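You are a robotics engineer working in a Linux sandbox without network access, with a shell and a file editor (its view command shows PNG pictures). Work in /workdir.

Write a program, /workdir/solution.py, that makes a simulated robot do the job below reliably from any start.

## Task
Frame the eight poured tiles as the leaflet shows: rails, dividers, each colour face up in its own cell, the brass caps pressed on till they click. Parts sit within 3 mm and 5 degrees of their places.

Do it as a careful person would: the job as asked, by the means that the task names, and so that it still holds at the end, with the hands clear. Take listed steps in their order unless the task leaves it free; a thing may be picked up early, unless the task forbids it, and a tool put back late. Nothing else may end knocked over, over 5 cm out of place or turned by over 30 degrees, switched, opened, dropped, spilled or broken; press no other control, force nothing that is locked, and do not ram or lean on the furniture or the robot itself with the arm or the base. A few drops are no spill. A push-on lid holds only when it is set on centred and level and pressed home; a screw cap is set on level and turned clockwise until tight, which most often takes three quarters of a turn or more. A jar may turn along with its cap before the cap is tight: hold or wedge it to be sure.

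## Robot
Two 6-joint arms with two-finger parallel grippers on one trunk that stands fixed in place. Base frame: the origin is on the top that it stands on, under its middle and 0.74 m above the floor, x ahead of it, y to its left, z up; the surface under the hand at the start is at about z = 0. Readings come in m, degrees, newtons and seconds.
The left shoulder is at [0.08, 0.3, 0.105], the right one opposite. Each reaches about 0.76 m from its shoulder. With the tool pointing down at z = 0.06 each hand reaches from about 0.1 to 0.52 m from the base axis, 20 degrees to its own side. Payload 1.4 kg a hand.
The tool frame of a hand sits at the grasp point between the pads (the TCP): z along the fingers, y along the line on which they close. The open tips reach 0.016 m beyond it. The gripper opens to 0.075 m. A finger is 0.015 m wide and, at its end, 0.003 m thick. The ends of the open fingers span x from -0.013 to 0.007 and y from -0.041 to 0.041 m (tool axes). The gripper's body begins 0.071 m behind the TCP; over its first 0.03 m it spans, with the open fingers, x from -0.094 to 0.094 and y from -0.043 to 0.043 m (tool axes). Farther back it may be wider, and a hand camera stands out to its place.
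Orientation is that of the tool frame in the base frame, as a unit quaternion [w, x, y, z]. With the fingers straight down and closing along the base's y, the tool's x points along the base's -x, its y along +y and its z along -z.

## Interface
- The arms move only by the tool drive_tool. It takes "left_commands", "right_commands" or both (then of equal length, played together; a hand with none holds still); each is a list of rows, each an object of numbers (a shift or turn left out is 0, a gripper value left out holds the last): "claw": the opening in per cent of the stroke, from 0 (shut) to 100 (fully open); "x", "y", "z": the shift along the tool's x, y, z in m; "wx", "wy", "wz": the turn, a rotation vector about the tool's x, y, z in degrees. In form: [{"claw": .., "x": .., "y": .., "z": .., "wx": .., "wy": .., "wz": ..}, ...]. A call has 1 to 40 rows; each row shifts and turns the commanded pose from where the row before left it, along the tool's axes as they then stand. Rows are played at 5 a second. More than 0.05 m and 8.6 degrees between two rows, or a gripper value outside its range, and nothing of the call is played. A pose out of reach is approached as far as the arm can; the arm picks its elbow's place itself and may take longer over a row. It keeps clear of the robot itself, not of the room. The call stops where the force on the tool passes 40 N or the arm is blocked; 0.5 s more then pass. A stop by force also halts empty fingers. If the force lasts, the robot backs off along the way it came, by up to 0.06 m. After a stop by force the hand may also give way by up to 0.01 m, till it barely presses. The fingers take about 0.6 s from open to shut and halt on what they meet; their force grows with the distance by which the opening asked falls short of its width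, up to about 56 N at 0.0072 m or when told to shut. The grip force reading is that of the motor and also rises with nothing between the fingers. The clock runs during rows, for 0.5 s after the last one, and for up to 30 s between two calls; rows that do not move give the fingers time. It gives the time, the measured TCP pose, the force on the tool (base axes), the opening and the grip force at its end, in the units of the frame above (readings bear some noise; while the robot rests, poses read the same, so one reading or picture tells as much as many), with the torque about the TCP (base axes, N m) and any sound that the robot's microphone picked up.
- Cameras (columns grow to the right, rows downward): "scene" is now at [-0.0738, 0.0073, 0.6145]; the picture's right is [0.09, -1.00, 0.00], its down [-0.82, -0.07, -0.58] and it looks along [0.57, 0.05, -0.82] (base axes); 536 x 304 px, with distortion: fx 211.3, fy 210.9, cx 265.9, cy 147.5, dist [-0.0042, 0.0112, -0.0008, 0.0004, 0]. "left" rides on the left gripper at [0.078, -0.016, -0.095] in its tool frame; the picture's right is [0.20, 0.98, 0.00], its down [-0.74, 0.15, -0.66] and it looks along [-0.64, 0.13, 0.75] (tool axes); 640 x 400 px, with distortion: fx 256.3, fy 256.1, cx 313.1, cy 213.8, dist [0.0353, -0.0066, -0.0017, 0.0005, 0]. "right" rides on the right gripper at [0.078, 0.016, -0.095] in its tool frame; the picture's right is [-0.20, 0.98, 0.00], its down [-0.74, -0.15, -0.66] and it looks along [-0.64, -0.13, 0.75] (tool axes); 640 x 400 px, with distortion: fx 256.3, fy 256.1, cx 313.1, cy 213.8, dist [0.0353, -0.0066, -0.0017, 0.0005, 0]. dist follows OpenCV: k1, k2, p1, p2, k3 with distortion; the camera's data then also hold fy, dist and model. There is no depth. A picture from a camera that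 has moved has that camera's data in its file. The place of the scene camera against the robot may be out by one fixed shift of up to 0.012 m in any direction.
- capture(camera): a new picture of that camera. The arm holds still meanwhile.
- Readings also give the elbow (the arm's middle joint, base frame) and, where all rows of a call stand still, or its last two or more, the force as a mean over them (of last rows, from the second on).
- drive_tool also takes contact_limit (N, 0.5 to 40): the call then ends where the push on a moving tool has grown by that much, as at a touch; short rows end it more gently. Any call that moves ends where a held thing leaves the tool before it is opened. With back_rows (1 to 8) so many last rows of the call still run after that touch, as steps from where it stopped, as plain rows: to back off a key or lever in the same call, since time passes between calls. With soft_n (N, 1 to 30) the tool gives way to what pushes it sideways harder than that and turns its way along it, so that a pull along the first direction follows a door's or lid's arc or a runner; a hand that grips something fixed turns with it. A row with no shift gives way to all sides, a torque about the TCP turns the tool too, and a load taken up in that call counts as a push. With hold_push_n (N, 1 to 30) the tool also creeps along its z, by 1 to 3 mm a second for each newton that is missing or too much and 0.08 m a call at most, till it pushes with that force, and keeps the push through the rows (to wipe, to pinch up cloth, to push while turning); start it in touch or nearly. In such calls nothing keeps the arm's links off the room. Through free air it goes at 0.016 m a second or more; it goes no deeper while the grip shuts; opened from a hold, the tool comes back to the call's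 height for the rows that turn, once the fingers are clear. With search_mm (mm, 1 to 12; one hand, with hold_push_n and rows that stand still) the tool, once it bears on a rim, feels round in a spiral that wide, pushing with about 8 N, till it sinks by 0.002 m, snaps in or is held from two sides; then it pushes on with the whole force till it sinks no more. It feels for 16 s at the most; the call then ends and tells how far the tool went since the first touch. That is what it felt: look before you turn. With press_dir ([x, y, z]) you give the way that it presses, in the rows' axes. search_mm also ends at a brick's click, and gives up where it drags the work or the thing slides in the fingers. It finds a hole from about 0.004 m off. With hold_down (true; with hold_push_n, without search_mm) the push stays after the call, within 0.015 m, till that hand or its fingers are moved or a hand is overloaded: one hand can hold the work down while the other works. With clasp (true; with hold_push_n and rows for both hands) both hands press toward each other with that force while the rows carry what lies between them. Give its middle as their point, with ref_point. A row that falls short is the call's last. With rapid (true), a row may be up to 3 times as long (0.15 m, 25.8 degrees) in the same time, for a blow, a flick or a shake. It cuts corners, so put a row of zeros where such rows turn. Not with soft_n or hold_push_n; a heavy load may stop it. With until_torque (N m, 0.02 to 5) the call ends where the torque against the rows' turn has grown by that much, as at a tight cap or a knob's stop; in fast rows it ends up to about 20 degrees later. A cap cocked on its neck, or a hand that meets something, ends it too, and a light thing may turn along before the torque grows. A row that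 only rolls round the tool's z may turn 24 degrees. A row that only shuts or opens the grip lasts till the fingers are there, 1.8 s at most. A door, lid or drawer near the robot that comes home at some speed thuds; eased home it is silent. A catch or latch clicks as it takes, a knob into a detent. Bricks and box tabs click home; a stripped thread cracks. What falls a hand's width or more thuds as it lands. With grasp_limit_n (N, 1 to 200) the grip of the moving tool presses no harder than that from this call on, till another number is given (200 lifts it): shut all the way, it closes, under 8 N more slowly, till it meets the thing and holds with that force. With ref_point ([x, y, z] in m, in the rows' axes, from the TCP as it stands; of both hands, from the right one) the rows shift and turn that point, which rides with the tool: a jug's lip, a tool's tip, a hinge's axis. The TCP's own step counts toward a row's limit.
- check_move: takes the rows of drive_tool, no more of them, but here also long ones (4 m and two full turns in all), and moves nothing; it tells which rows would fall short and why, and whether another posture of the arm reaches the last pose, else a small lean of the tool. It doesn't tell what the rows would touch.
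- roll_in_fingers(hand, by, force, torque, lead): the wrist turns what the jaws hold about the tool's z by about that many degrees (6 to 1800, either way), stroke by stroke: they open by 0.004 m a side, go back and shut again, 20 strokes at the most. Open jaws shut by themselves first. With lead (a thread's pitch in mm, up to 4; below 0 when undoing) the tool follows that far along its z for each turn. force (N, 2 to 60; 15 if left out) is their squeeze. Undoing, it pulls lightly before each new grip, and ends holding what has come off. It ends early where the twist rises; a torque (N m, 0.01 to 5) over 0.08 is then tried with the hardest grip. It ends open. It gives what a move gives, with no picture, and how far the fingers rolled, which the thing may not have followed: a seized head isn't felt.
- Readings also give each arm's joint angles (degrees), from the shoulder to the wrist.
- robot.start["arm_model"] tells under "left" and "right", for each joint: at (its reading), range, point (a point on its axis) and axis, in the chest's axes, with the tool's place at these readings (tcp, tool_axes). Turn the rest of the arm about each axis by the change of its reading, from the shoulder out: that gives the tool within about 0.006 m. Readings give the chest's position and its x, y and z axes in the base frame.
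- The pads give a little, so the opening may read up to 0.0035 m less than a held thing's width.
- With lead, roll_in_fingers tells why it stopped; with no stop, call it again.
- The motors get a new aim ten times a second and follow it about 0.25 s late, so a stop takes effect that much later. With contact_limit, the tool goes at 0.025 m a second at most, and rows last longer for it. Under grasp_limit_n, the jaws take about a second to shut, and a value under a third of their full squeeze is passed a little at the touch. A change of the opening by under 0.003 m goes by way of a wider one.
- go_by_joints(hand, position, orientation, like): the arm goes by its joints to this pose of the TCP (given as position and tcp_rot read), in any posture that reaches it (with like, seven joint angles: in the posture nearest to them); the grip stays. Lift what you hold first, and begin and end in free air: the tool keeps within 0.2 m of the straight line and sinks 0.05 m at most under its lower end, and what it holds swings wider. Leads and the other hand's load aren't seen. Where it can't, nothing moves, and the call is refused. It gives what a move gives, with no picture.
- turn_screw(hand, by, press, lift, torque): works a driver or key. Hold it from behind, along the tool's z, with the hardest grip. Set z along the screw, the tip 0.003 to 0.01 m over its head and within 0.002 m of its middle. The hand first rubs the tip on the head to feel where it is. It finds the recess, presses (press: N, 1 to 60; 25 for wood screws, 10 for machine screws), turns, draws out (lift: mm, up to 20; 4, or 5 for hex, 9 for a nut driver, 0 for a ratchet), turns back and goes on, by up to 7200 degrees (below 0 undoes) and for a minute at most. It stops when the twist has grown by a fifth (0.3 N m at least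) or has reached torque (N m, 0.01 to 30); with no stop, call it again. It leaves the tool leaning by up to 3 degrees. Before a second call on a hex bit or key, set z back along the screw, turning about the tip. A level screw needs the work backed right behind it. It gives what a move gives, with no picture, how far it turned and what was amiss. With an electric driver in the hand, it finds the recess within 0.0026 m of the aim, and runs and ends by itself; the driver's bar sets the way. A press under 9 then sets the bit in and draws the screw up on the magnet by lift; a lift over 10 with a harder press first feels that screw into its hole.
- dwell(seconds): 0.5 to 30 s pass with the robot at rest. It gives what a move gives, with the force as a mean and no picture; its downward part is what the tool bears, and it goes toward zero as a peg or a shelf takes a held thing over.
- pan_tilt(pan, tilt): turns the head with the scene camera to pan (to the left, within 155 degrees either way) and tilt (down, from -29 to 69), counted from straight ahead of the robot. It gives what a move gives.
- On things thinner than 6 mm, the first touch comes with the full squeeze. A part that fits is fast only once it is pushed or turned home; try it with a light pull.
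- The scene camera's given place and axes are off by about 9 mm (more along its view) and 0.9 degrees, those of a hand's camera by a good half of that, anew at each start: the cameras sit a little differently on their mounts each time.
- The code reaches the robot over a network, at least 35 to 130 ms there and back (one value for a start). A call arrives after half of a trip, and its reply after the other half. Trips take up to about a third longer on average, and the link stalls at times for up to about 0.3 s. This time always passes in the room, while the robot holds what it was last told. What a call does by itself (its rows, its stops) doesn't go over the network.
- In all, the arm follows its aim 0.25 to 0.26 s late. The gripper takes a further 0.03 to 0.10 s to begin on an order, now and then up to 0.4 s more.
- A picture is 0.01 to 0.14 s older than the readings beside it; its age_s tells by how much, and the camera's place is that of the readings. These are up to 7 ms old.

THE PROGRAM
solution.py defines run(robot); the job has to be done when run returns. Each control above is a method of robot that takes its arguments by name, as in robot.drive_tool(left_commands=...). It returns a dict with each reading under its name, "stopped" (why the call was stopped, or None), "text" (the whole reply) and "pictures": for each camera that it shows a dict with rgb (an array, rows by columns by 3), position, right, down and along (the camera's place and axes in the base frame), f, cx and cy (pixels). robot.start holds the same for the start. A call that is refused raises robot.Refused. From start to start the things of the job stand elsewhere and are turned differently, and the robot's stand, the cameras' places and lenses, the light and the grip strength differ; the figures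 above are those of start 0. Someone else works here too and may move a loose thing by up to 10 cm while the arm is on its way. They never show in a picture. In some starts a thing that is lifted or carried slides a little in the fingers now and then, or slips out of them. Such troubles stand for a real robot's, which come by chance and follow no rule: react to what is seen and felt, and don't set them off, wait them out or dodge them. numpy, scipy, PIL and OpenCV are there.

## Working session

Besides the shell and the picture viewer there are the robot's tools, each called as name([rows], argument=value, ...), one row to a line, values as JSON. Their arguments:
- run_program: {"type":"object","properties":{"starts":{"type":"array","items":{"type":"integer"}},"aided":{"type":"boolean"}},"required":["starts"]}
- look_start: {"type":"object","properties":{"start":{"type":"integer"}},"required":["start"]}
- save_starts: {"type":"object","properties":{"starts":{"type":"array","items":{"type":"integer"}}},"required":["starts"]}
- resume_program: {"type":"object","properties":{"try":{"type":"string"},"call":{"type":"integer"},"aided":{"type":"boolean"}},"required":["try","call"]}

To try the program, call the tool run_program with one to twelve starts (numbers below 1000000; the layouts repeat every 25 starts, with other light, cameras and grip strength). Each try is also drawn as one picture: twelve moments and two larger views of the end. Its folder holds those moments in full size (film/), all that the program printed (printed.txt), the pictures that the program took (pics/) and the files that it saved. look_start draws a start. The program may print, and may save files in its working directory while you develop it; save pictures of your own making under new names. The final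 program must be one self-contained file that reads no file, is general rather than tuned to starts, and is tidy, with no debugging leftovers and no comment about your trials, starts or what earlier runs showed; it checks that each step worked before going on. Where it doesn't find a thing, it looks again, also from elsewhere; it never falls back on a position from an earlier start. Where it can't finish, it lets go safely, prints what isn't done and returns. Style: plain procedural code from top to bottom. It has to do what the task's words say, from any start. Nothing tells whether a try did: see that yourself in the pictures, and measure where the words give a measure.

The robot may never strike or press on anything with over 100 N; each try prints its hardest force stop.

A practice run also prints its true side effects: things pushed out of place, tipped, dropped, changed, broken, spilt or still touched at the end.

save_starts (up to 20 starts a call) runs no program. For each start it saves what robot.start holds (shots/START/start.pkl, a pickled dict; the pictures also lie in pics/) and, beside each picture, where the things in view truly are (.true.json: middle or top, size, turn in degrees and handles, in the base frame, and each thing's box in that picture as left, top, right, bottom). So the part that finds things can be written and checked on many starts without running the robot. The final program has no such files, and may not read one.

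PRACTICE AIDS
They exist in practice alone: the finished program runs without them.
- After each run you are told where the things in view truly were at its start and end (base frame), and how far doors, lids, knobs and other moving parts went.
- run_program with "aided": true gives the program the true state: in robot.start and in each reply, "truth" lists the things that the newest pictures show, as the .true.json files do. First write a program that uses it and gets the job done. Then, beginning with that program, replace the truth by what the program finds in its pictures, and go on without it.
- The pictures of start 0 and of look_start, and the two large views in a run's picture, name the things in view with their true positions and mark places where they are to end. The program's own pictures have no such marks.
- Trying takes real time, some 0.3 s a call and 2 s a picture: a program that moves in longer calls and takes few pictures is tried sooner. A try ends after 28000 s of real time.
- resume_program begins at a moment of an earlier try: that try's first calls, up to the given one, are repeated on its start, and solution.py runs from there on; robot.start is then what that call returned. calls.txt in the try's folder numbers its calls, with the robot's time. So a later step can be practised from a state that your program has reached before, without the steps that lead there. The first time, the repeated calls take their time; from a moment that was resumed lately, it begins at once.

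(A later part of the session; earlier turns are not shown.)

```bash
cd /workdir; cat src/p3_filter.py src/p4_find.py
```

```text
# ---------------------------------------------------------------- the filter

KINDS = ["nest", "board"] + ["long rail"] * 2 + ["short rail"] * 2 + ["cap"] * 4 + ["long divider"]
KINDS += ["short divider"] * 3 + list(TILES)
VIEW_SPREAD = spread(0.12, 0.05)
BOARD_PLAY = spread((0.45, 0.45, 0.05), (0.02, 0.02, 0.15))
UNSEEN = {"samples": 0, "agreement": 0.0, "worse half": 0.0, "ends": 0.0}
world = {}


def set_up(robot):
    """Everything that the program knows lives in world; each arm, thing and the head own a slot in the filter."""
    start = robot.start
    world.update(robot=robot, reply=start, clicks=0, random=np.random.default_rng(0), head={"errors": np.zeros(6)},
                 bare=np.zeros(MAP_SIZE, np.uint8), room=np.full(MAP_SIZE, -1.0))
    world["things"] = [dict(UNSEEN, kind=kind, state="lost", pose=np.eye(4)) for kind in KINDS]
    world.update({kind: world["things"][KINDS.index(kind)] for kind in ("nest", "board", "long divider")})
    for hand in HANDS:
        arm = world[hand] = make_arm(start, hand)
        arm["joints"] = arm["aim"] = arm["rest joints"] = arm["at"]
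        arm["nominal mount"] = arm["mount"] = inverse(arm["tool"]) @ given_pose(start["pictures"][hand])
    spreads = []
    for owner, own in [(world[hand], ERROR_SPREAD) for hand in HANDS] + [(world["head"], spread(7, 0.6))] + [
            (thing, spread(1, 1)) for thing in world["things"]]:
        owner["slot"] = np.arange(len(own)) + len(spreads)
        spreads += list(own)
    world["doubt"] = np.diag(np.square(spreads))


def forget(slot, spreads):
    world["doubt"][slot, :] = world["doubt"][:, slot] = 0
    loosen(slot, spreads)


def loosen(slot, spreads):
    world["doubt"][slot, slot] += spreads ** 2


def grip_doubt(thing, spreads):
    """Doubt of a held thing that may have moved by so much about the point where it is pinched, in the tool's axes."""
    link = carry_over(inverse(thing["pose"]) @ pose(Z * 0.011))
    return link * spreads ** 2 @ link.T


def loosen_grip(thing, spreads):
    world["doubt"][np.ix_(thing["slot"], thing["slot"])] += grip_doubt(thing, spreads)


def lay(thing, frame, shift=4.0, angle=4.0):
    """Notes that a thing lies flat at about this pose."""
    thing.update(state="loose", pose=flat_pose(*frame[:3, 3], yaw_of(frame)))
    forget(thing["slot"], spread((shift, shift, 0.05), (0.03, 0.03, angle)))


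def tie(thing, frame, anchor, spreads):
    """Notes that a thing sits at this pose on another, give or take so much."""
    thing.update(state="set", pose=anchor["pose"] @ frame)
    link, doubt = carry_over(inverse(frame)), world["doubt"]
    doubt[thing["slot"]] = link @ doubt[anchor["slot"]]
    doubt[:, thing["slot"]] = doubt[:, anchor["slot"]] @ link.T
    loosen(thing["slot"], spreads)


def jolt_board():
    """The board may have moved within the little play of its nest, and what is set on it moves along."""
    board, links = world["board"], np.zeros((len(world["doubt"]), 6))
    for thing in world["things"][1:]:
        if thing["state"] == "set":
            links[thing["slot"]] = carry_over(inverse(thing["pose"]) @ board["pose"]) * (1, 1, 0, 0, 0, 1)
            loosen(thing["slot"], spread((0.2, 0.2, 0), (0, 0, 0.1)) * (thing is not board))
    shift_estimate(0.4 * links @ gap(np.eye(4), inverse(board["pose"]) @ world["nest"]["pose"]))
    kept = np.eye(len(links))
    kept[:, board["slot"]] -= 0.4 * links
    world["doubt"] = kept @ world["doubt"] @ kept.T + 0.64 * links * BOARD_PLAY ** 2 @ links.T


def shift_estimate(change):
    for owner in (world["left"], world["right"], world["head"]):
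        owner["errors"] = owner["errors"] + change[owner["slot"]]
    for thing in world["things"]:
        thing["pose"] = thing["pose"] @ step(change[thing["slot"]])


def age_rest(arm, joints):
    """The part of an arm's error that varies with place is forgotten as the arm travels."""
    way = gap(chain(arm, arm["rest joints"])[0], chain(arm, joints)[0])
    kept = np.exp(-np.linalg.norm(way / spread(150, 45)) - 0.02)
    rest = arm["slot"][-6:]
    arm["errors"] = np.r_[arm["errors"][:-6], arm["errors"][-6:] * kept]
    arm["rest joints"] = joints
    world["doubt"][rest, :] *= kept
    world["doubt"][:, rest] *= kept
    loosen(rest, REST_SPREAD * np.sqrt(1 - kept ** 2))
    loosen(arm["slot"], ERROR_SPREAD * 0.004)


def camera_pose(view):
    if view["camera"] == "scene":
        return view["given"] @ step(world["head"]["errors"])
    arm = world[view["camera"]]
    return true_chain(arm, view["joints"])[0] @ arm["mount"]


def camera_effects(view):
    """Step of the camera, in its own axes, for each number in the filter."""
    effects = np.zeros((6, len(world["doubt"])))
    if view["camera"] == "scene":
        effects[:, world["head"]["slot"]] = np.eye(6)
    else:
        arm = world[view["camera"]]
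        effects[:, arm["slot"]] = carry_over(inverse(arm["mount"])) @ error_effects(arm, view["joints"])
    return effects


def hand_masks(view):
    if view["camera"] == "scene":
        return []
    tool = inverse(world[view["camera"]]["mount"])
    return [(FINGER_MASKS[side], tool @ pose(Y * side * view["opening"] / 2), None) for side in (-1, 1)] + [
        (PALM_MASK, tool, None)]


def bodies_in(view):
    """What should show in a view. The pose of a held thing is kept in the frame of its tool."""
    outer, bodies = inverse(camera_pose(view)), []
    for thing in world["things"]:
        if thing["state"] == view["camera"]:
            bodies.append((SHAPES[thing["kind"]], inverse(world[thing["state"]]["mount"]) @ thing["pose"], thing))
        elif thing["state"] in ("loose", "set"):
            frame = outer @ thing["pose"]
            reach = 0.7 if view["camera"] != "scene" else 2
            if -0.1 < frame[2, 3] and np.linalg.norm(frame[:3, 3]) < reach:
                bodies.append((SHAPES[thing["kind"]], frame, thing))
    return bodies + hand_masks(view)


def scene_of(view):
    return view, inverse(camera_pose(view)), bodies_in(view)


def tint(colours):
    """Colours in a space where distance tells how unlike they are."""
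    logs = np.log(np.asarray(colours, np.float32) + 15)
    return logs @ np.array([[0.23, 2, 0], [0.23, -2, 2], [0.23, 0, -2]], np.float32)


def aim_roughly(view):
    """Searches the camera poses that the filter allows for the one whose colours agree best with the picture."""
    height, width = view["image"].shape[:2]
    grid = np.stack(np.meshgrid(np.arange(0, width, 4), np.arange(0, height, 4)), -1)
    rays, bodies = to_rays(view, grid), bodies_in(view)
    depth, colours, owners = cast(rays, bodies)
    riding = np.array([use is None or use["state"] in HANDS for _, _, use in bodies] + [False])[owners]
    telling = (owners >= 0) & ~riding & (np.linalg.norm(tint(colours) - tint(TABLE), axis=1) > 0.35)
    chosen = world["random"].permutation(np.flatnonzero(telling))[:500]
    effects = camera_effects(view)
    allowed = effects @ world["doubt"] @ effects.T
    if len(chosen) < 20:
        return np.zeros(len(world["doubt"]))
    points, wanted = np.c_[rays[chosen], np.ones(len(chosen))] * depth[chosen, None], tint(colours[chosen])
    image = tint(cv2.GaussianBlur(view["image"], (0, 0), 1.5))
    image[cv2.resize(riding.reshape(grid.shape[:2]).astype(np.uint8), (width, height)) > 0] = 0
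    mean, cloud = np.zeros(6), allowed * 1.5
    for _ in range(10):
        tries = world["random"].multivariate_normal(mean, cloud, 500, method="cholesky")
        seen = sample(image, project(view, apply(inverse(step(tries)), points)))
        best = tries[np.argsort(-np.exp(-((seen - wanted) ** 2).sum(-1) / 0.15).sum(1))[:35]]
        mean, cloud = best.mean(0), np.cov(best.T) * 1.2 + cloud * 0.15
    return world["doubt"] @ effects.T @ np.linalg.solve(allowed, mean)


def fit_edges(view, change, things):
    """Moves the estimate till the edges of these things meet. Notes how well each agrees, and gives the new doubt."""
    doubt, effects, wanted = world["doubt"], camera_effects(view), [id(thing) for thing in things]
    shift_estimate(change)
    for thing in world["things"]:
        thing.update(UNSEEN)
    for reach, scale in stages_for(view):
        bodies = [(shape, frame, use and id(use) in wanted and use) for shape, frame, use in bodies_in(view)]
        samples, misses, likeness = match_edges(view, bodies, reach, scale)
        numbers = np.unique(samples[:, 5]).astype(int)
        if not len(numbers):
            return doubt
        links, slopes = np.zeros((len(numbers), 6, len(doubt))), np.zeros((len(samples), len(numbers), 6))
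        members = samples[:, 5] == numbers[:, None]
        for i, number in enumerate(numbers):
            _, frame, thing = bodies[number]
            links[i] = -carry_over(inverse(frame)) @ effects * (thing["state"] not in HANDS)
            links[i, :, thing["slot"]] += np.eye(6)
            slopes[members[i], i] = edge_slopes(view, samples[members[i]], frame)
        crosswise = np.abs(slopes.sum(1)[:, 0]) > 0.4 * np.linalg.norm(slopes.sum(1)[:, :3], axis=1)
        links, slopes = links.reshape(-1, len(doubt)), slopes.reshape(len(samples), -1)
        allowed = links @ doubt @ links.T + np.diag(np.tile(VIEW_SPREAD, len(numbers)) ** 2)
        whole, left = misses + slopes @ (links @ change), misses
        sizes, trusted = tolerances(view, samples), np.ones(len(samples), bool)
        for width in np.geomspace(reach, 0.5 * scale + 0.1 * reach, 8):
            weighted = weigh(samples, slopes, likeness * trusted, left / (width * sizes), scale)
            blend = np.linalg.inv(np.eye(len(allowed)) + weighted @ slopes @ allowed)
            pull = blend @ weighted @ whole
            left = whole - slopes @ (allowed @ pull)
            agreeing = (likeness > 0.45) & (np.abs(left) < sizes)
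            shares = (members & agreeing).sum(1) / members.sum(1)
            trusted = (shares > 0.4) @ members if reach <= 3 and width < 1.2 else trusted
        shift_estimate(doubt @ (links.T @ pull) - change)
        change = doubt @ (links.T @ pull)
    for number, own in zip(numbers, members):
        ahead = apply(inverse(bodies[number][1]), samples[:, :3])[:, 0] > 0
        *halves, ends = [(agreeing[own & part].sum() + 2) / ((own & part).sum() + 3) for part in (ahead, ~ahead, crosswise)]
        bodies[number][2].update({"samples": own.sum(), "agreement": agreeing[own].mean(), "worse half": min(halves),
                                  "ends": ends})
    gain = links @ doubt
    doubt = doubt - gain.T @ blend @ weighted @ slopes @ gain
    return (doubt + doubt.T) / 2


def stages_for(view):
    """How far to seek edges, and how much to blur, in pixels, from coarse to fine."""
    return ((5, 1), (3, 1)) if view["camera"] == "scene" else ((16, 3), (10, 2), (5, 1), (3, 1))


def may_be_hidden(view, thing):
    """Whether something tall may stand between a hand's camera and a distant loose thing."""
    if view["camera"] == "scene" or thing["state"] != "loose":
        return False
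    sight = np.linspace(camera_pose(view)[:3, 3], thing["pose"][:3, 3], 20)
    return np.linalg.norm(sight[-1] - sight[0]) > 0.22 and tall_distance(sight).min() < 0


def snapshot():
    return world["doubt"].copy(), [(owner, dict(owner)) for owner in [world[name] for name in HANDS + ("head",)] + world["things"]]


def restore(saved):
    world["doubt"] = saved[0].copy()
    for owner, old in saved[1]:
        owner.update(old)


def study(view):
    """Corrects the filter with a picture. Tells whether the picture could be matched with what is known."""
    before = snapshot()
    things = [thing for thing in world["things"] if not may_be_hidden(view, thing)]
    effects, doubt = camera_effects(view), world["doubt"]
    blur = np.sqrt(np.diag(effects @ doubt @ effects.T) @ [25, 25, 10, 1, 1, 0.5]) * view["f"]
    for attempt in range(int(blur > 8), 3):
        new_doubt = fit_edges(view, aim_roughly(view) if attempt else np.zeros(len(doubt)), things)
        marks = np.array([(thing["samples"], thing["agreement"]) for thing in things if thing["state"] not in HANDS])
        view["agreement"] = marks.prod(1).sum() / max(marks[:, 0].sum(), 1)
        if view["agreement"] > 0.55 or marks[:, 0].sum() < 15 and not attempt:
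            world["doubt"] = new_doubt
            return True
        restore(before)
    world["doubt"] = fit_edges(view, np.zeros(len(doubt)), [thing for thing in things if thing["state"] in HANDS])
    return False


def refit(view, thing, doubt, lift=0.0):
    """Seeks a thing within this doubt from many starts, and moves it if it clearly fits better there."""
    outer = inverse(world[thing["state"]]["mount"] if thing["state"] in HANDS else camera_pose(view))
    shape, others = SHAPES[thing["kind"]], [body for body in bodies_in(view) if body[2] is not thing]
    shifts = world["random"].multivariate_normal(np.r_[Z * lift, 0, 0, 0], doubt, 30, method="cholesky")
    starts, before, needed = thing["pose"] @ step(shifts), snapshot(), max(thing["agreement"] + 0.18, 0.5)
    for stages, kept in ((((9, 1), (4, 1)), 4), (((6, 1), (3, 1), (3, 1)), 1)):
        fits = [fit_alone([(view, outer, others)], shape, start, doubt / 6, stages) for start in starts]
        fits.sort(key=lambda fit: -fit[1] * fit[2] / (fit[1] + 3))
        starts = [fit[0] for fit in fits[:kept]]
    if fits[0][2] > needed:
        thing["pose"] = fits[0][0]
        forget(thing["slot"], spread(0.05, 0.05))
        world["doubt"][np.ix_(thing["slot"], thing["slot"])] += doubt / 16
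        study(view)
        if thing["agreement"] < needed:
            restore(before)


def evenly_lit(view):
    """The picture, scaled smoothly so that the table and the board have their own colours all over it."""
    image = view["rgb"].astype(np.float32)
    height, width = image.shape[:2]
    x, y = np.meshgrid(np.linspace(-1, 1, width), np.linspace(-height / width, height / width, height))
    terms = np.dstack([np.ones_like(x), x, y, x * x, x * y, y * y])
    rays = to_rays(view, np.stack(np.meshgrid(np.arange(0, width, 6), np.arange(0, height, 6)), -1))
    _, colours, owners = cast(rays, bodies_in(view))
    camera = camera_pose(view)
    ways = np.c_[rays, np.ones(len(rays))] @ camera[:3, :3].T
    ground = camera[:2, 3] + ways[:, :2] * camera[2, 3] / np.maximum(-ways[:, 2:], 1e-3)
    table = (np.abs(ground - (0.35, world["nest"]["pose"][1, 3])) < (0.35, 0.5)).all(1)
    table &= (room_at(ground) > 0) | (not world["bare"].any())
    plain = (owners < 0) & table | (colours == COLOURS["wood"]).all(1)
    some = image[::6, ::6].reshape(-1, 3)
    ratios = np.log((some + 1) / colours)
    plain &= (np.ptp(ratios, axis=1) < 0.3) & (ratios.mean(1) > -0.7)
    if plain.sum() < 40:
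        return image
    ratios, rows = ratios[plain], terms[::6, ::6].reshape(-1, 6)[plain]
    field = np.vstack([np.median(ratios, axis=0), np.zeros((5, 3))])
    for scatter in (0.2, 0.15, 0.1, 0.07, 0.07):
        weighted = rows.T / (1 + ((ratios - rows @ field) ** 2).sum(1) / scatter ** 2) ** 2
        field = np.linalg.solve(weighted @ rows + np.diag([0, 1, 1, 2, 2, 2]), weighted @ ratios)
    light = terms @ field
    bounded = np.clip(light.mean(2, keepdims=True), *np.percentile((rows @ field).mean(1), (1, 99)))
    return image / np.exp(bounded + np.median(rows @ field - (rows @ field).mean(1, keepdims=True), axis=0)).astype(np.float32)


def make_view(camera, picture):
    view = dict(picture, camera=camera, given=given_pose(picture))
    if camera != "scene":
        arm = world[camera]
        view["opening"] = world["reply"][camera + "_opening"]
        view["joints"] = solve(arm, view["given"] @ inverse(arm["nominal mount"]), arm["joints"], chain)[0]
        age_rest(arm, view["joints"])
    view["image"] = evenly_lit(view)
    view["clear"] = clear_of_arms(view) if camera == "scene" else np.ones(view["image"].shape[:2], np.uint8)
    return view


# ---------------------------------------------------------------- finding things

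KIND_COLOUR = {"nest": "dark", **{colour: colour for colour in TILES}, "long rail": "brown", "short rail": "brown",
               "long divider": "white", "short divider": "white", "cap": "brass"}
LOOKALIKES = [{"dark", "brown", "grey", "peg"}, {"white", "cream", "grey"}, {"brass", "gold", "peg"}]
# The parts lie within this reach of the nest: (x from, x to, y from, y to).
KIT_AREA = np.array([-0.42, 0.38, -0.53, 0.53])
CELL = 2 * MM
MAP_CORNER, MAP_SIZE = np.array([-0.2, -1.2]), (550, 1200)


def cover(view, bodies, colours=tuple(COLOURS)):
    """The clear pixels of a view less the solids of these colours. The board's face stays, as things may lie there."""
    mask = view["clear"].copy()
    for solids, frame, _ in bodies:
        for part in solids:
            points = apply(frame, part["edges"][:, :3])
            small = np.ptp(part["corners"], axis=0)[:2].min() < 0.15
            if part["colour"] in colours and small and (points[:, 2] > 0.012).any():
                pixels = np.round(project(view, points[points[:, 2] > 0.012])).astype(np.int32)
                cv2.fillConvexPoly(mask, cv2.convexHull(pixels), 0)
    return mask


def clear_of_arms(view):
    """The pixels of a scene picture that the arms do not cover."""
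    clear = np.ones(view["image"].shape[:2], np.uint8)
    for hand in HANDS:
        tool, points, _ = chain(world[hand], world[hand]["joints"])
        corners = np.vstack([points[0] * (1, 1, 0), points, tool[:3, 3]])
        for point in apply(inverse(camera_pose(view)), np.linspace(corners[:-1], corners[1:], 12).reshape(-1, 3)):
            radius = 0.045 * view["f"] * np.linalg.norm(point) / max(point[2], 0.05) ** 2
            cv2.circle(clear, project(view, point).astype(int).tolist(), int(radius), 0, -1)
    return clear


def chance_of(view, name):
    """For each pixel, how much it looks like the table or like the top of a thing of this colour."""
    if "chances" not in view:
        image = cv2.GaussianBlur(view["image"], (0, 0), 0.3 if view["camera"] == "scene" else 1.2)
        light, red, yellow = cv2.split(tint(image) - tint(TABLE))
        hue, depth, value = cv2.split(cv2.cvtColor(image, cv2.COLOR_RGB2HSV))
        plain = ramp(np.abs(red), 0.3, 0.15)
        pale, far = ramp(np.abs(red + 0.15), 0.35, 0.25), view["camera"] == "scene"
        chances = view["chances"] = {
            "table": ramp(np.abs(light + 0.05), 0.2, 0.13) * ramp(np.abs(yellow), 0.3, 0.18) * plain,
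            "bare": np.float32((np.abs(light + 0.06) < 0.15) & (np.abs(yellow - 0.03) < 0.15) & (np.abs(red) < 0.11)),
            "dark": ramp(light, -0.06, -0.18),
            "white": pale * ramp(yellow, -0.08, -0.22) * (ramp(light, 0.05, 0.12) if far else ramp(light, -0.25, -0.1)),
            "cream": pale * ramp(light, 0.05, 0.12) * ramp(yellow, -0.36, -0.24) * ramp(yellow, 0.12, 0.02),
            "brown": ramp(light, -0.14, -0.28) * ramp(red, -0.1, 0.02) * ramp(red, 0.7, 0.5) * (
                ramp(light, -0.95, -0.75) * ramp(yellow, 0.45, 0.25) if far
                else ramp(light, -1.4, -1.2) * ramp(red - yellow, 0.0, 0.2)),
            "brass": ramp(yellow, 0.2, 0.45) * ramp(light, -0.03, -0.12) * ramp(np.abs(hue - 40), 18, 12)}
        for colour in set(TILES) - {"cream"}:
            own = cv2.cvtColor(np.float32([[COLOURS[colour]]]), cv2.COLOR_RGB2HSV)[0, 0]
            chances[colour] = ramp(np.abs((hue - own[0] + 180) % 360 - 180), *((16, 11) if colour in (
                "red", "pink", "gold") else (30, 20))) * ramp(value / own[2], 0.55, 0.7)
            chances[colour] *= ramp(depth, 0.42, 0.52) if colour in ("gold", "red") else ramp(depth, 0.15, 0.27)
    return view["chances"][name]


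def from_above(view, image, corner, size, height):
    """An image of a view laid out on the plane at this height; rows run along x and columns along y."""
    points = np.dstack([corner + np.stack(np.indices(size), -1) * CELL, np.full(size, height)])
    camera = camera_pose(view)
    steep = np.linalg.norm(points - camera[:3, 3], axis=-1) < 3.5 * (camera[2, 3] - height)
    return sample(image, np.where(steep[..., None], project(view, apply(inverse(camera), points)), -1e4))


def templates(kind, yaw):
    """Weights over the top of a thing and over a band around it."""
    length, width = HALF[kind][:2]
    reach = int((np.hypot(length, width) + 0.014) / CELL)
    x, y = np.meshgrid(*[np.arange(-reach, reach + 1) * CELL] * 2, indexing="ij")
    along, across = np.abs(x * np.cos(yaw) + y * np.sin(yaw)), np.abs(y * np.cos(yaw) - x * np.sin(yaw))
    outside = np.hypot(x, y) - length if kind == "cap" else np.maximum(along - length, across - width)
    inside = np.clip(-outside / CELL + 0.3, 0, 1) * (outside > (-0.009 if kind == "nest" else -1))
    band = (outside > (0.006 if kind == "cap" else 0.003)) & (outside < 0.011) | (
        (kind == "nest") & (outside < -0.015) & (outside > -0.025))
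    band = band * np.where((along > length) & (across < width) & (length > 2 * width), 4.0, 1.0)
    return (inside / inside.sum()).astype(np.float32), (band / band.sum()).astype(np.float32)


def spot(view, kind, area):
    """Places in an area where a view shows a thing of this kind that is not yet known, as (score, pose)."""
    corner, size = area[::2], tuple(((area[1::2] - area[::2]) / CELL).astype(int))
    colour = KIND_COLOUR[upright(kind)]
    alike = {colour, "black"}.union(*(group for group in LOOKALIKES if colour in group))
    seen = cv2.erode(cover(view, bodies_in(view), alike), np.ones((3, 3))).astype(np.float32)
    chance = chance_of(view, colour)
    foreign = chance + (kind != "nest") * 0.3 * (1 - chance_of(view, "table"))
    layers = np.dstack([1.4 * chance - 0.4, foreign]) * seen[..., None] - np.float32([0.2, 0]) * (1 - seen[..., None])
    layers = from_above(view, layers, corner, size, HALF[kind][2] * (1 if kind == "cap" else 2))
    rows, columns = np.nonzero(cv2.blur(layers[..., 0], (3, 3)) > 0.3)
    if not len(rows):
        return []
    pad = int(HALF[kind].max() / CELL) + 8
    low = np.maximum([rows.min() - pad, columns.min() - pad], 0)
    layers = cv2.split(layers[low[0]:rows.max() + pad, low[1]:columns.max() + pad])
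    yaws = np.arange(0, min(symmetry(kind), np.pi), 0.004 / HALF[kind].max())
    best, best_yaw = np.full(layers[0].shape, -1.0), np.zeros(layers[0].shape)
    for yaw in yaws[np.abs(np.sin(yaws)) < 0.4] if kind == "nest" else yaws:
        inside, band = (cv2.filter2D(layer, -1, weights, borderType=cv2.BORDER_CONSTANT)
                        for layer, weights in zip(layers, templates(kind, yaw)))
        best_yaw[inside - band > best], best = yaw, np.maximum(best, inside - band)
    peaks = np.argwhere((best > 0.15) & (best >= cv2.dilate(best, np.ones((9, 9)))))
    return [(best[r, c], flat_pose(*(corner + (low + (r, c)) * CELL), HALF[kind][2], best_yaw[r, c])) for r, c in peaks]


def symmetry(kind):
    """The least turn that leaves a thing looking the same."""
    if kind.endswith(STANCES[1]):
        return 2 * np.pi
    return np.pi if is_bar(kind) else np.pi / 2 if upright(kind) in TILES else 15 * DEG


def footprint(thing, corner, grow):
    points = apply(thing["pose"], (HALF[thing["kind"]] + grow) * [(1, 1, 0), (1, -1, 0), (-1, -1, 0), (-1, 1, 0)])
    return np.round((points[:, :2] - corner) / CELL).astype(np.int32)[:, ::-1]


def distance_to(things, points):
    """Distance from points to the nearest of these things, taken as boxes; below 0 inside one."""
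    least = np.full(points.shape[:-1], 1.0)
    for thing in things:
        beyond = np.abs((points - thing["pose"][:3, 3]) @ thing["pose"][:3, :3]) - HALF[thing["kind"]]
        least = np.minimum(least, np.linalg.norm(np.maximum(beyond, 0), axis=-1) + np.minimum(beyond.max(-1), 0))
    return least


def standing(but=None):
    return [thing for thing in world["things"] if thing["state"] in ("loose", "set") and thing is not but]


def spine(kind):
    """Points along the middle of a thing, a half width short of its ends."""
    return np.linspace(-1, 1, 25)[:, None] * X * (HALF[kind][0] - HALF[kind][1])


def kit_area():
    return KIT_AREA + np.repeat(world["nest"]["pose"][:2, 3], 2)


def lost(kind=None):
    return [thing for thing in world["things"] if thing["state"] == "lost" and kind in (None, upright(thing["kind"]))]


def resting_pose(kind, frame):
    """The level pose at which a thing would rest here, on the table or on what lies there."""
    points = apply(frame, spine(kind)) * (1, 1, 0)
    tops = [thing["pose"][2, 3] + HALF[thing["kind"]][2] for thing in standing()
            if distance_to([thing], points + Z * thing["pose"][2, 3]).min() < 0]
    return flat_pose(*frame[:2, 3], max(tops + [0]) + HALF[kind][2], yaw_of(frame))


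def sightings(view, kind, area):
    """Like spot, for a thing that may also lie on the board or on other parts."""
    eye, found = camera_pose(view)[:3, 3], []
    for score, frame in spot(view, kind, area):
        rise = resting_pose(kind, frame)[2, 3] - frame[2, 3]
        frame = resting_pose(kind, shifted(frame, (eye - frame[:3, 3]) * rise / (eye[2] - HALF[kind][2])))
        if np.median(room_at(apply(frame, spine(kind)))) > -0.01:
            found.append((score, frame))
    return found


def find_parts(view):
    """Finds the parts that lie flat on the table in a view, the likeliest first; their edges must fit."""
    found = [(score, frame, kind) for kind in PARTS for score, frame in spot(view, kind, kit_area())]
    for score, frame, kind in sorted(found, key=lambda entry: -entry[0]):
        points = apply(frame, spine(kind))
        free = distance_to(standing(), points).min() > 0.5 * HALF[kind][1]
        if lost(kind) and free and np.median(room_at(points)) > -0.025 - 2 * HALF[kind][1]:
            fitted, samples, share = fit_alone([scene_of(view)], SHAPES[kind], frame,
                                               np.diag(spread((8, 8, 0.1), (0.1, 0.1, 6)) ** 2), stages_for(view))
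            if samples >= 5 and share > 0.5 and share + score > 0.95:
                lay(lost(kind)[0], fitted, 6, 0.003 / HALF[kind][0] / DEG)


def find_board(view):
    """Finds the nest with the board in it. From then on the nest is the fixed point of the filter."""
    nest, board = world["nest"], world["board"]
    nest["state"] = board["state"] = "lost"
    score, frame = max(spot(view, "nest", np.array([0.0, 0.8, -0.8, 0.8])), key=lambda entry: entry[0], default=(0, 0))
    if score < 0.3:
        return False
    lay(nest, frame @ flat_pose(0, 0, 0, np.pi * (frame[0, 0] < 0)), 20, 3)
    in_nest = pose(Z * (BOARD_TOP - HALF["board"][2] - HALF["nest"][2]))
    tie(board, in_nest, nest, BOARD_PLAY)
    if not study(view):
        return False
    nest["state"] = "set"
    forget(nest["slot"], spread(0.02, 0.01))
    tie(board, in_nest, nest, BOARD_PLAY)
    return True


def wide_patches(mask, width, area):
    """The parts of a mask that are at least so wide and so large, in cells."""
    _, patches, sizes, _ = cv2.connectedComponentsWithStats(
        cv2.morphologyEx(mask.astype(np.uint8), cv2.MORPH_OPEN, np.ones((width, width))))
    return np.uint8((patches > 0) & (sizes[patches, cv2.CC_STAT_AREA] > area))


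def map_table(view):
    """Adds the bare table that a view shows to the map; all else may be something tall."""
    layers = np.dstack([chance_of(view, "bare") * view["clear"], cover(view, bodies_in(view))])
    bare, seen = cv2.split(from_above(view, layers.astype(np.float32), MAP_CORNER, MAP_SIZE, 0.0))
    known = (seen > 0.5) & (world["bare"] > 0)
    if not world["bare"].any() or (bare[known] > 0.5).sum() > 0.55 * known.sum():
        world["bare"] |= wide_patches(bare > 0.5, 7, 600)
    for thing in standing():
        cv2.fillConvexPoly(world["bare"], footprint(thing, MAP_CORNER, 0.012), 1)
    free = world["bare"].copy()
    for place in (world["left"]["points"][0, :2], world["right"]["points"][0, :2], np.zeros(2)):
        cv2.circle(free, ((place - MAP_CORNER) / CELL).astype(int)[::-1], 90, 1, -1)
    blocked = wide_patches(1 - free, 13, 900)
    world["room"] = CELL * (cv2.distanceTransform(1 - blocked, cv2.DIST_L2, 5)
                            - cv2.distanceTransform(blocked, cv2.DIST_L2, 5))


def room_at(points):
    """Distance on the map to the nearest place that is not known to be free; below 0 inside one."""
    cells = np.clip(((points[..., :2] - MAP_CORNER) / CELL).astype(int), 0, np.array(MAP_SIZE) - 1)
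    return world["room"][cells[..., 0], cells[..., 1]]
```

```bash
cd /workdir; cat src/p5_move.py src/p6_survey.py
```

```text
# ---------------------------------------------------------------- clearance

TALL = 0.2
PEGS = np.array([(x, y, 14) for x in (69, -69) for y in (133, -133)]) * MM
HALF["peg"] = np.array([4, 4, 10]) * MM
# Balls (x, y, z, radius) in the tool's frame; a finger's y counts from its pad outward.
FINGER_BALLS = np.array([(6, 2, 15, 1), (-4, 2, 15, 1), (5, 3, 4, 2), (-4, 3, 4, 2), (-13, 3, 4, 2),
                         (4, 4, -9, 3), (-9, 4, -9, 3), (-22, 4, -9, 3), (0, 8, -27, 7), (-18, 8, -27, 7),
                         (-36, 8, -27, 7), (-10, 15, -54, 18), (-70, 25, -62, 22)]) * MM
BODY_BALLS = np.array([(-43, 0, -100, 45), (-43, 0, -140, 35), (30, 0, -92, 22), (80, 12, -95, 21),
                       (80, -12, -95, 21)]) * MM
# The balls by which the robot keeps a hand clear of itself.
GUARD_BALLS = np.array([(-35, 0, -82, 65), (82, 19, -126, 11), (82, -19, -126, 11), (-1, 0, -35, 23), (-51, 0, -58, 30)]) * MM


def hand_balls(opening):
    return np.vstack([(FINGER_BALLS + (0, opening / 2, 0, 0)) * (1, side, 1, 1) for side in (-1, 1)] + [BODY_BALLS])


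def thing_balls(kind, frame):
    """Small balls that fill a thing's lower rim, in the frame that its pose is given in."""
    half = HALF[kind] - 3 * MM
    points = [(x, y, -half[2]) for x in np.linspace(-half[0], half[0], int(half[0] / 0.008) + 2) for y in (-half[1], half[1])]
    return np.c_[apply(frame, np.array(points)), np.full(len(points), 3 * MM)]


def obstacles(but=None):
    pegs = [{"kind": "peg", "pose": world["board"]["pose"] @ pose(place)} for place in PEGS]
    return standing(but) + pegs


def tall_distance(points):
    """Distance to whatever stands where the table is not bare. The leaflet behind the nest leans back."""
    behind = np.clip(points[..., 0] - world["nest"]["pose"][0, 3] - 0.1, 0, 0.5 * np.abs(points[..., 2]))
    return np.maximum(room_at(points - behind[..., None] * X), points[..., 2] - TALL)


def foot_of(hand):
    return apply(step(world[hand]["errors"][10:16]), world[hand]["points"][:1])[0] * (1, 1, 0)


def rod_distance(points, start, end):
    span = (end - start)[..., None, :]
    offsets = points - start[..., None, :]
    share = np.clip((offsets * span).sum(-1, keepdims=True) / (span * span).sum(-1, keepdims=True), 0, 1)
    return np.linalg.norm(offsets - share * span, axis=-1)


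def body_distance(arm, joints, balls):
    """Least distance from balls on the tool to the robot's upper arm, its two feet and its post."""
    tool, links, _ = chain(arm, joints)
    points = apply(tool, balls[:, :3])
    feet = [world[hand]["points"][0] * (1, 1, 0) + (0.007, 0, 0.046) for hand in HANDS]
    rods = [(foot - 0.073 * Y, foot + 0.073 * Y, 0.04) for foot in feet]
    rods += [(-0.005 * X, -0.005 * X + 0.6 * Z, 0.05), (links[..., 1, :], links[..., 2, :], 0.05)]
    return (np.min([rod_distance(points, start, end) - radius for start, end, radius in rods], 0) - balls[:, 3]).min(-1)


def clearances(hand, joints, balls, things):
    """For each posture, the least distance to the table, to these things, and to tall things and the robot."""
    tool, links, _ = true_chain(world[hand], joints)
    points, radii = apply(tool, balls[:, :3]), balls[:, 3]
    low, near = points[..., 2] - radii < 0.07, np.ones(points.shape[:-1])
    near[low] = distance_to(things, points[low])
    forearm = np.concatenate([links[..., 2:, :], (links[..., 2:3, :] + 2 * links[..., 3:4, :]) / 3], -2)
    post = (foot_of("left") + foot_of("right")) / 2 - X * 0.06
    around = np.min([(tall_distance(points) - radii).min(-1), tall_distance(forearm).min(-1) - 0.04,
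                     rod_distance(forearm, post, post + 0.6 * Z).min(-1) - 0.08,
                     body_distance(world[hand], joints, np.vstack([GUARD_BALLS, balls[balls[:, 3] < 4 * MM]]))], 0)
    return np.minimum((points[..., 2] - radii).min(-1), forearm[..., 2].min(-1) - 0.035), (near - radii).min(-1), around


# ---------------------------------------------------------------- moving

PARK = np.radians([-145, 15, 50, 80, 90, 0])
STROKE = 0.075


def order(control, **arguments):
    """Works one of the robot's controls and notes the readings."""
    reply = getattr(world["robot"], control)(**arguments)
    world["clicks"] += "snap" in str(reply.get("heard"))
    if "left_position" in reply:
        world["reply"] = reply
        for hand in HANDS:
            axes = Rotation.from_quat(np.roll(reply[hand + "_tcp_rot"], -1)).as_matrix()
            guess = np.radians(reply[hand + "_joint angles"])[JOINTS]
            world[hand]["joints"] = solve(world[hand], pose(reply[hand + "_position"], axes), guess, chain)[0]
            if reply["stopped"]:
                world[hand]["aim"] = world[hand]["joints"]
    return reply


def tool_pose(hand):
    return true_chain(world[hand], world[hand]["joints"])[0]


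def opening_of(hand):
    return world["reply"][hand + "_opening"]


def held_by(hand):
    return next((thing for thing in world["things"] if thing["state"] == hand), None)


def pose_of(thing):
    return tool_pose(thing["state"]) @ thing["pose"] if thing["state"] in HANDS else thing["pose"]


def rows_along(hand, path, pace):
    """Rows that take the tool along a path of joint angles; at pace 1 they are about as long as allowed."""
    arm = world[hand]
    path = np.vstack([arm["aim"], path])
    dense = np.concatenate(np.linspace(path[:-1], path[1:], 30, axis=1))
    frames = chain(arm, dense)[0]
    lengths = np.linalg.norm((gap(frames[:-1], frames[1:]) / spread(45, 7.7)).reshape(-1, 2, 3), axis=2).max(1)
    counts = np.r_[0, np.cumsum(lengths / pace + 1e-9)]
    marks = np.linspace(0, counts[-1], int(counts[-1]) + 2)
    frames = chain(arm, np.transpose([np.interp(marks, counts, column) for column in dense.T]))[0]
    steps = gap(np.eye(4), inverse(frames[:-1]) @ frames[1:]) / (1, 1, 1, DEG, DEG, DEG)
    return [dict(zip(("x", "y", "z", "wx", "wy", "wz"), row.tolist())) for row in steps]


def play(hand, rows, **options):
    """Plays rows. Tells whether they ended at a touch; any other stop is a failure."""
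    for first in range(0, len(rows), 40):
        reply = order("drive_tool", **{hand + "_commands": rows[first:first + 40]}, **options)
        if reply["stopped"]:
            if not options:
                raise Failed(f"the {hand} arm stopped: {reply['stopped']}")
            return True
    return False


def follow(hand, path, pace, **options):
    """Moves along a path of joint angles. The arm ends a little off at random, so its aim follows only in part."""
    arm = world[hand]
    far = np.abs(path[-1] - arm["aim"]).max() > 10 * DEG
    touched = play(hand, rows_along(hand, path, pace), **options)
    goal = true_chain(arm, path[-1])[0]
    short = any("out of reach" in key for key in world["reply"]) and not is_near(tool_pose(hand), goal, 4, 2)
    arm["awkward"] += [goal] * (short and not touched)
    arm["aim"] = arm["joints"] if touched or far or short else path[-1] + 0.4 * (arm["joints"] - path[-1])
    return touched


def set_claw(hand, opening):
    play(hand, [{"claw": float(np.clip(100 * opening / STROKE, 0, 100))}, {}])


def trace(hand, frames, pace, **options):
    """Takes the tool through true poses that lie close together."""
    joints, room = solve(world[hand], frames, world[hand]["joints"])
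    if room.min() < -0.5 * DEG:
        world[hand]["awkward"].append(frames[-1])
        raise Failed(f"the {hand} arm can't reach that far")
    return follow(hand, joints, pace, **options)


def glide(hand, goal, pace=0.3, **options):
    """Takes the tool straight to a true pose."""
    start = tool_pose(hand)
    return trace(hand, moved(start, gap(start, goal) * np.linspace(0.25, 1, 4)[:, None]), pace, **options)


def outward(hand, places):
    way = (places - foot_of(hand)) * (1, 1, 0)
    return way / np.linalg.norm(way, axis=-1, keepdims=True)


def above(hand, frame, lift):
    """Joint angles for the tool this far over a pose, with the fingers leaning outward if the arm needs that."""
    leans = np.cross(outward(hand, frame[:3, 3]), Z) * np.arange(0, 30, 2)[:, None] * DEG
    joints, room = solve(world[hand], moved(frame, np.c_[np.tile(Z * lift, (len(leans), 1)), leans]))
    if room.max() < 0:
        raise Failed(f"the {hand} arm can't get over that place")
    return joints[np.argmax(np.minimum(room, 2 * DEG))]


def rise(hand, lift, pace=0.4):
    start = tool_pose(hand)
    follow(hand, [above(hand, start, lift * share) for share in (0.25, 0.5, 1)], pace)


def route(hand, goal):
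    """A short path of joint angles to a goal that keeps the arm and its load clear of everything."""
    start, load, things = world[hand]["joints"], held_by(hand), obstacles()
    balls = hand_balls(opening_of(hand))[np.r_[0, 4:13, 13, 17:31]]
    balls = np.vstack([balls, thing_balls(load["kind"], load["pose"])]) if load else balls
    shares = np.linspace(0, 1, 13)[1:, None]
    limits = world[hand]["range"] + (2 * DEG, -2 * DEG)
    limits[2, 0] = PARK[2]

    def margin(joints):
        table, near, around = clearances(hand, joints, balls, things)
        return np.minimum(np.minimum(table - 0.01, near), around)

    ends = margin(np.array([start, goal]))
    far = np.abs(goal - start).max()
    best = (-np.inf, None)
    for count, scatter in ((1, 0), (24, 4), (40, 10), (60, 20), (90, 35), (120, 35), (120, 50)):
        vias = np.linspace(start, goal, 4)[1:3] + scatter * DEG * (
            world["random"].normal(size=(count, 2, 6)) * (0.7, 0.6, 0.6, 0.6, 0.1, 0.7 * min(far, 1))
            - world["random"].random((count, 1, 1)) * (0, 1.5, -0.3, 0, 0, 0))
        corners = np.concatenate([np.tile(start, (count, 1, 1)), np.clip(vias, *limits.T), np.tile(goal, (count, 1, 1))], 1)
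        paths = (corners[:, :-1, None] + shares * np.diff(corners, axis=1)[:, :, None]).reshape(count, -1, 6)
        needed = np.minimum(ends[0] - 2 * MM + 0.03 * np.abs(paths - start).max(-1),
                            ends[1] - 2 * MM + 0.03 * np.abs(paths - goal).max(-1))
        lack = np.minimum(margin(paths) - np.minimum(needed, 0.018), 0).min(1)
        scores = 1000 * lack - np.linalg.norm(np.diff(corners, axis=1) * (1, 2, 1, 0.5, 0.5, 0.3), axis=2).sum(1)
        best = max(best, (scores.max(), corners[scores.argmax(), 1:]), key=lambda entry: entry[0])
        if lack[scores.argmax()] > -0.2 * MM:
            return best[1]
    if lack.max() < -8 * MM:
        raise Failed(f"no clear way for the {hand} arm")
    return best[1]


def is_parked(hand):
    return np.abs(world[hand]["joints"] - PARK).max() < 20 * DEG


def park(hands):
    for hand in hands:
        if not is_parked(hand):
            follow(hand, route(hand, PARK), 1)


def travel(hand, goal):
    """Takes an arm to these joint angles, after the other arm has made room."""
    park([other for other in HANDS if other != hand])
    for _ in range(3):
        follow(hand, route(hand, goal), 0.7 if held_by(hand) else 1)
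        if is_near(tool_pose(hand), true_chain(world[hand], goal)[0], 12, 4):
            return
    raise Failed(f"the {hand} arm did not get to its place")


def look(camera):
    view = make_view(camera, order("capture", camera=camera)["pictures"][camera])
    if camera != "scene":
        world[camera]["joints"] = view["joints"]
    view["matched"] = world["nest"]["state"] != "lost" and study(view)
    return view


# ---------------------------------------------------------------- looking around

def view_over(hand, point, distance, ways):
    """Joint angles from which the hand's camera sees a point from about this far, aslant along one of these ways."""
    way = outward(hand, point)
    yaws, pitches, leans = (grid.ravel() * DEG for grid in np.meshgrid(range(-90, 91, 15), range(-10, 51, 10), (0, -25, 25)))
    axes = turn(np.cross(way, Z) * pitches[:, None] + way * leans[:, None])
    axes = axes @ turn(Z * (np.arctan2(way[1], way[0]) + yaws[:, None])) @ DOWN
    joints, room = solve(world[hand], pose(point - axes @ (0.03, 0, distance), axes))
    least = np.min(clearances(hand, joints, hand_balls(STROKE), obstacles()), 0)
    slant = (axes @ (-0.048, 0, distance + 0.095) @ np.transpose(ways)).max(1) / (distance + 0.1)
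    scores = 5 * np.minimum(slant, 0.6) - 0.3 * np.abs(yaws) - np.abs(pitches - 0.1) - 2 * np.abs(leans)
    scores = np.where((room > 2 * DEG) & (least > 0.025), scores, -np.inf)
    return joints[scores.argmax()] if np.isfinite(scores.max()) else None


def glance(hands, point, distance, way=np.zeros(3)):
    """The view of a point from the first of these hands that can get there; or None."""
    for hand in hands:
        joints = view_over(hand, point, distance, [way])
        if joints is not None:
            travel(hand, joints)
            return take_stock(look(hand))
    return None


def handiest(point):
    """The hands by their distance from a point; one that is out already counts as nearer."""
    return sorted(HANDS, key=lambda hand: np.linalg.norm(point - foot_of(hand)) + 0.15 * is_parked(hand))


def peer_at(point):
    """Looks at a point and the table around it from some new side."""
    for _ in range(12):
        aim = (point + world["random"].normal(size=3) * 0.05) * (1, 1, 0)
        if glance([HANDS[world["random"].integers(2)]], aim, world["random"].uniform(0.11, 0.26)):
            return


def shows_table(view, thing):
    """Whether a view shows bare table where a good part of a thing's top should be."""
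    half = HALF[thing["kind"]]
    top = np.array([(x, y, 1) for x in np.linspace(-0.8, 0.8, 9) for y in (-0.5, 0, 0.5)]) * half
    pixels = project(view, apply(inverse(camera_pose(view)) @ thing["pose"], top))
    return sample(chance_of(view, "table"), pixels[None]).mean() > 0.2


def take_stock(view):
    """Loose parts that a view shows to be gone are lost, and the bare table in it is mapped."""
    if view["matched"]:
        for thing in standing():
            if thing["state"] == "loose" and thing["samples"] > 5 and thing["agreement"] < 0.4 and shows_table(view, thing):
                thing["state"] = "lost"
        map_table(view)
    return view


def overview():
    """Looks at everything with the scene camera, with both arms out of its way."""
    park(HANDS)
    return take_stock(look("scene"))


def find_camera(hand):
    """Learns where the camera sits against the fingers, from a picture taken at rest."""
    arm, picture = world[hand], order("capture", camera=hand)["pictures"][hand]
    arm["nominal mount"] = arm["mount"] = inverse(chain(arm, arm["joints"])[0]) @ given_pose(picture)
    mount = find_mount(make_view(hand, picture), arm["nominal mount"], opening_of(hand))
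    arm["mount"] = arm["mount"] if mount is None else mount
    return mount is not None


def survey():
    """Finds the hands' cameras, the board and the parts, and learns the errors of both arms."""
    for hand in HANDS:
        found = False
        for bearing in (world[hand]["joints"][0] / DEG, -100):
            follow(hand, np.radians([[bearing, 0, 70, 80, 90, 0]]), 1)
            set_claw(hand, STROKE)
            found = found or find_camera(hand)
        follow(hand, [PARK], 1)
        if not found and not find_camera(hand):
            raise Failed(f"the {hand} camera does not show the fingers")
    for pan in (world["robot"].start["head pan, tilt"][0], 0, 35, -35):
        order("pan_tilt", pan=pan, tilt=58)
        if find_board(look("scene")):
            break
    else:
        raise Failed("the board is not in sight")
    view = overview()
    find_parts(view)
    study(view)
    map_table(view)
    middle = world["nest"]["pose"][:3, 3] * (1, 1, 0)
    for hand in HANDS:
        way = outward(hand, middle)
        nearer = way * max(np.linalg.norm(middle - foot_of(hand)) - 0.5, 0)
        for shift, distance in ((0, 0.2), (0.14, 0.13), (-0.14, 0.13)):
            glance([hand], middle - nearer + np.cross(Z, way) * shift, distance)


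def swirls(scenes, frame):
    """How much pattern shows on the top face of a tile with this pose, in the view that has the most of it."""
    face, most = np.c_[(np.indices((37, 37)).reshape(2, -1).T - 18) * MM, np.full(37 * 37, 0.01)], 0
    for view, outer, others in scenes:
        points, light = apply(outer @ frame, face), np.log(view["image"].sum(2) + 30)
        lines = np.abs(cv2.GaussianBlur(light, (0, 0), 1) - cv2.GaussianBlur(light, (0, 0), 2.5))
        hidden = cast(points[:, :2] / points[:, 2:], others)[0] < points[:, 2]
        if -(outer @ frame)[:3, 2] @ points[0] > 0.25 * np.linalg.norm(points[0]) and hidden.mean() < 0.1:
            most = max(most, np.median(sample(lines, project(view, points)[None])))
    return most


def fit_stance(scenes, kind, starts):
    """The best fit of a thing in one stance from these starts, as (merit, share of edges that agree, kind, pose)."""
    sway = 0.005 / HALF[kind].max() / DEG
    doubt = np.diag(spread(5, (10 if is_bar(kind) else sway, sway, sway)) ** 2)
    for stages, kept in ((((14, 2), (7, 1)), 3), (((6, 1), (3, 1), (3, 1)), 1)):
        fits = [fit_alone(scenes, SHAPES[kind], start, doubt, stages) for start in starts]
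        fits = sorted(((count * (share - 0.4), share, kind, frame) for frame, count, share in fits), key=lambda fit: -fit[0])
        starts = [fit[3] for fit in fits[:kept]]
    return fits[0]


def best_stance(part, scenes, frame):
    """How a part lies near a pose, from several views: the share of edges that agree, its kind and its pose."""
    random, area, fits = world["random"], np.repeat(frame[:2, 3], 2) + np.array([-1, 1, -1, 1]) * (HALF[part][0] + 0.06), []
    for kind in (part, part + STANCES[1]):
        seen = [max(sightings(view, kind, area), key=lambda entry: entry[0], default=(0, frame))[1] for view, _, _ in scenes]
        scatter = spread(3, (4, 0.005 / HALF[kind].max() / DEG, 0.003 / HALF[kind].max() / DEG))
        starts = [resting_pose(kind, guess) @ step(scatter * random.normal(size=6) * (number > 0))
                  for guess in seen + [frame] for number in range(5)]
        fits.append(fit_stance(scenes, kind, starts))
    best = max(fits, key=lambda fit: fit[0])
    for kind in [part + stance for stance in STANCES]:
        level = best[3] @ pose(Z * (HALF[kind][2] - HALF[best[2]][2]))
        yaws = np.arange(0, symmetry(kind) - 0.01, np.pi / 6 if part == "cap" else np.pi)
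        fits += [fit_stance(scenes, kind, [level @ flat_pose(0, 0, 0, yaw)]) for yaw in yaws]
    world["fits"] = fits
    _, share, kind, frame = max(fits, key=lambda fit: fit[0])
    return share, kind, frame


def examine(thing, frame):
    """Looks from three sides at what may be a lost part. Notes how it lies, if the edges of some stance fit."""
    part, middle, scenes = upright(thing["kind"]), frame[:3, 3], []
    hands, end = handiest(middle), frame[:3, 0] * max(HALF[part][0] - 0.04, 0)
    way = outward(hands[0], middle)
    side = frame[:3, 1] if is_bar(part) else np.cross(Z, way)
    for point, way in ((middle + end, side), (middle - end, -side), (middle, way * (not is_bar(part)))):
        view = glance(hands, point, 0.07 if part == "cap" else 0.11, way) or glance(hands, point, 0.2, way)
        scenes += [scene_of(view)] if view else []
    share, kind, fitted = best_stance(part, scenes, frame) if scenes else (0, part, frame)
    if share > 0.5:
        thing.update(kind=kind, state="loose", pose=fitted)
        forget(thing["slot"], spread(1, (1.5, 0.001 / HALF[part][0] / DEG, 0.001 / HALF[part][0] / DEG)))
    return share > 0.5


def search(thing):
    """Looks for a lost part: around its last place, then from the head, then all over the table."""
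    part, near, area, tried = upright(thing["kind"]), thing["pose"][:3, 3] * (1, 1, 0), kit_area(), []
    grid = [np.array([x, y, 0]) for y in np.linspace(area[2] + 0.1, area[3] - 0.1, 5) for x in (0.58, 0.38, 0.18)]
    for point in [near, None] + sorted(grid, key=lambda point: np.linalg.norm(point - near)):
        view = overview() if point is None else glance(handiest(point), point, 0.17) or glance(HANDS, point, 0.24)
        found = [(score - np.linalg.norm(frame[:3, 3] - near), frame) for score, frame in spot(view, part, area)
                 if score > 0.25 and np.median(room_at(apply(frame, spine(part)))) > -0.01
                 and not any(is_near(frame, other, 15, 180) for other in tried)] if view else []
        for _, frame in sorted(found, key=lambda entry: -entry[0])[:2]:
            tried.append(frame)
            if examine(thing, frame):
                return
```

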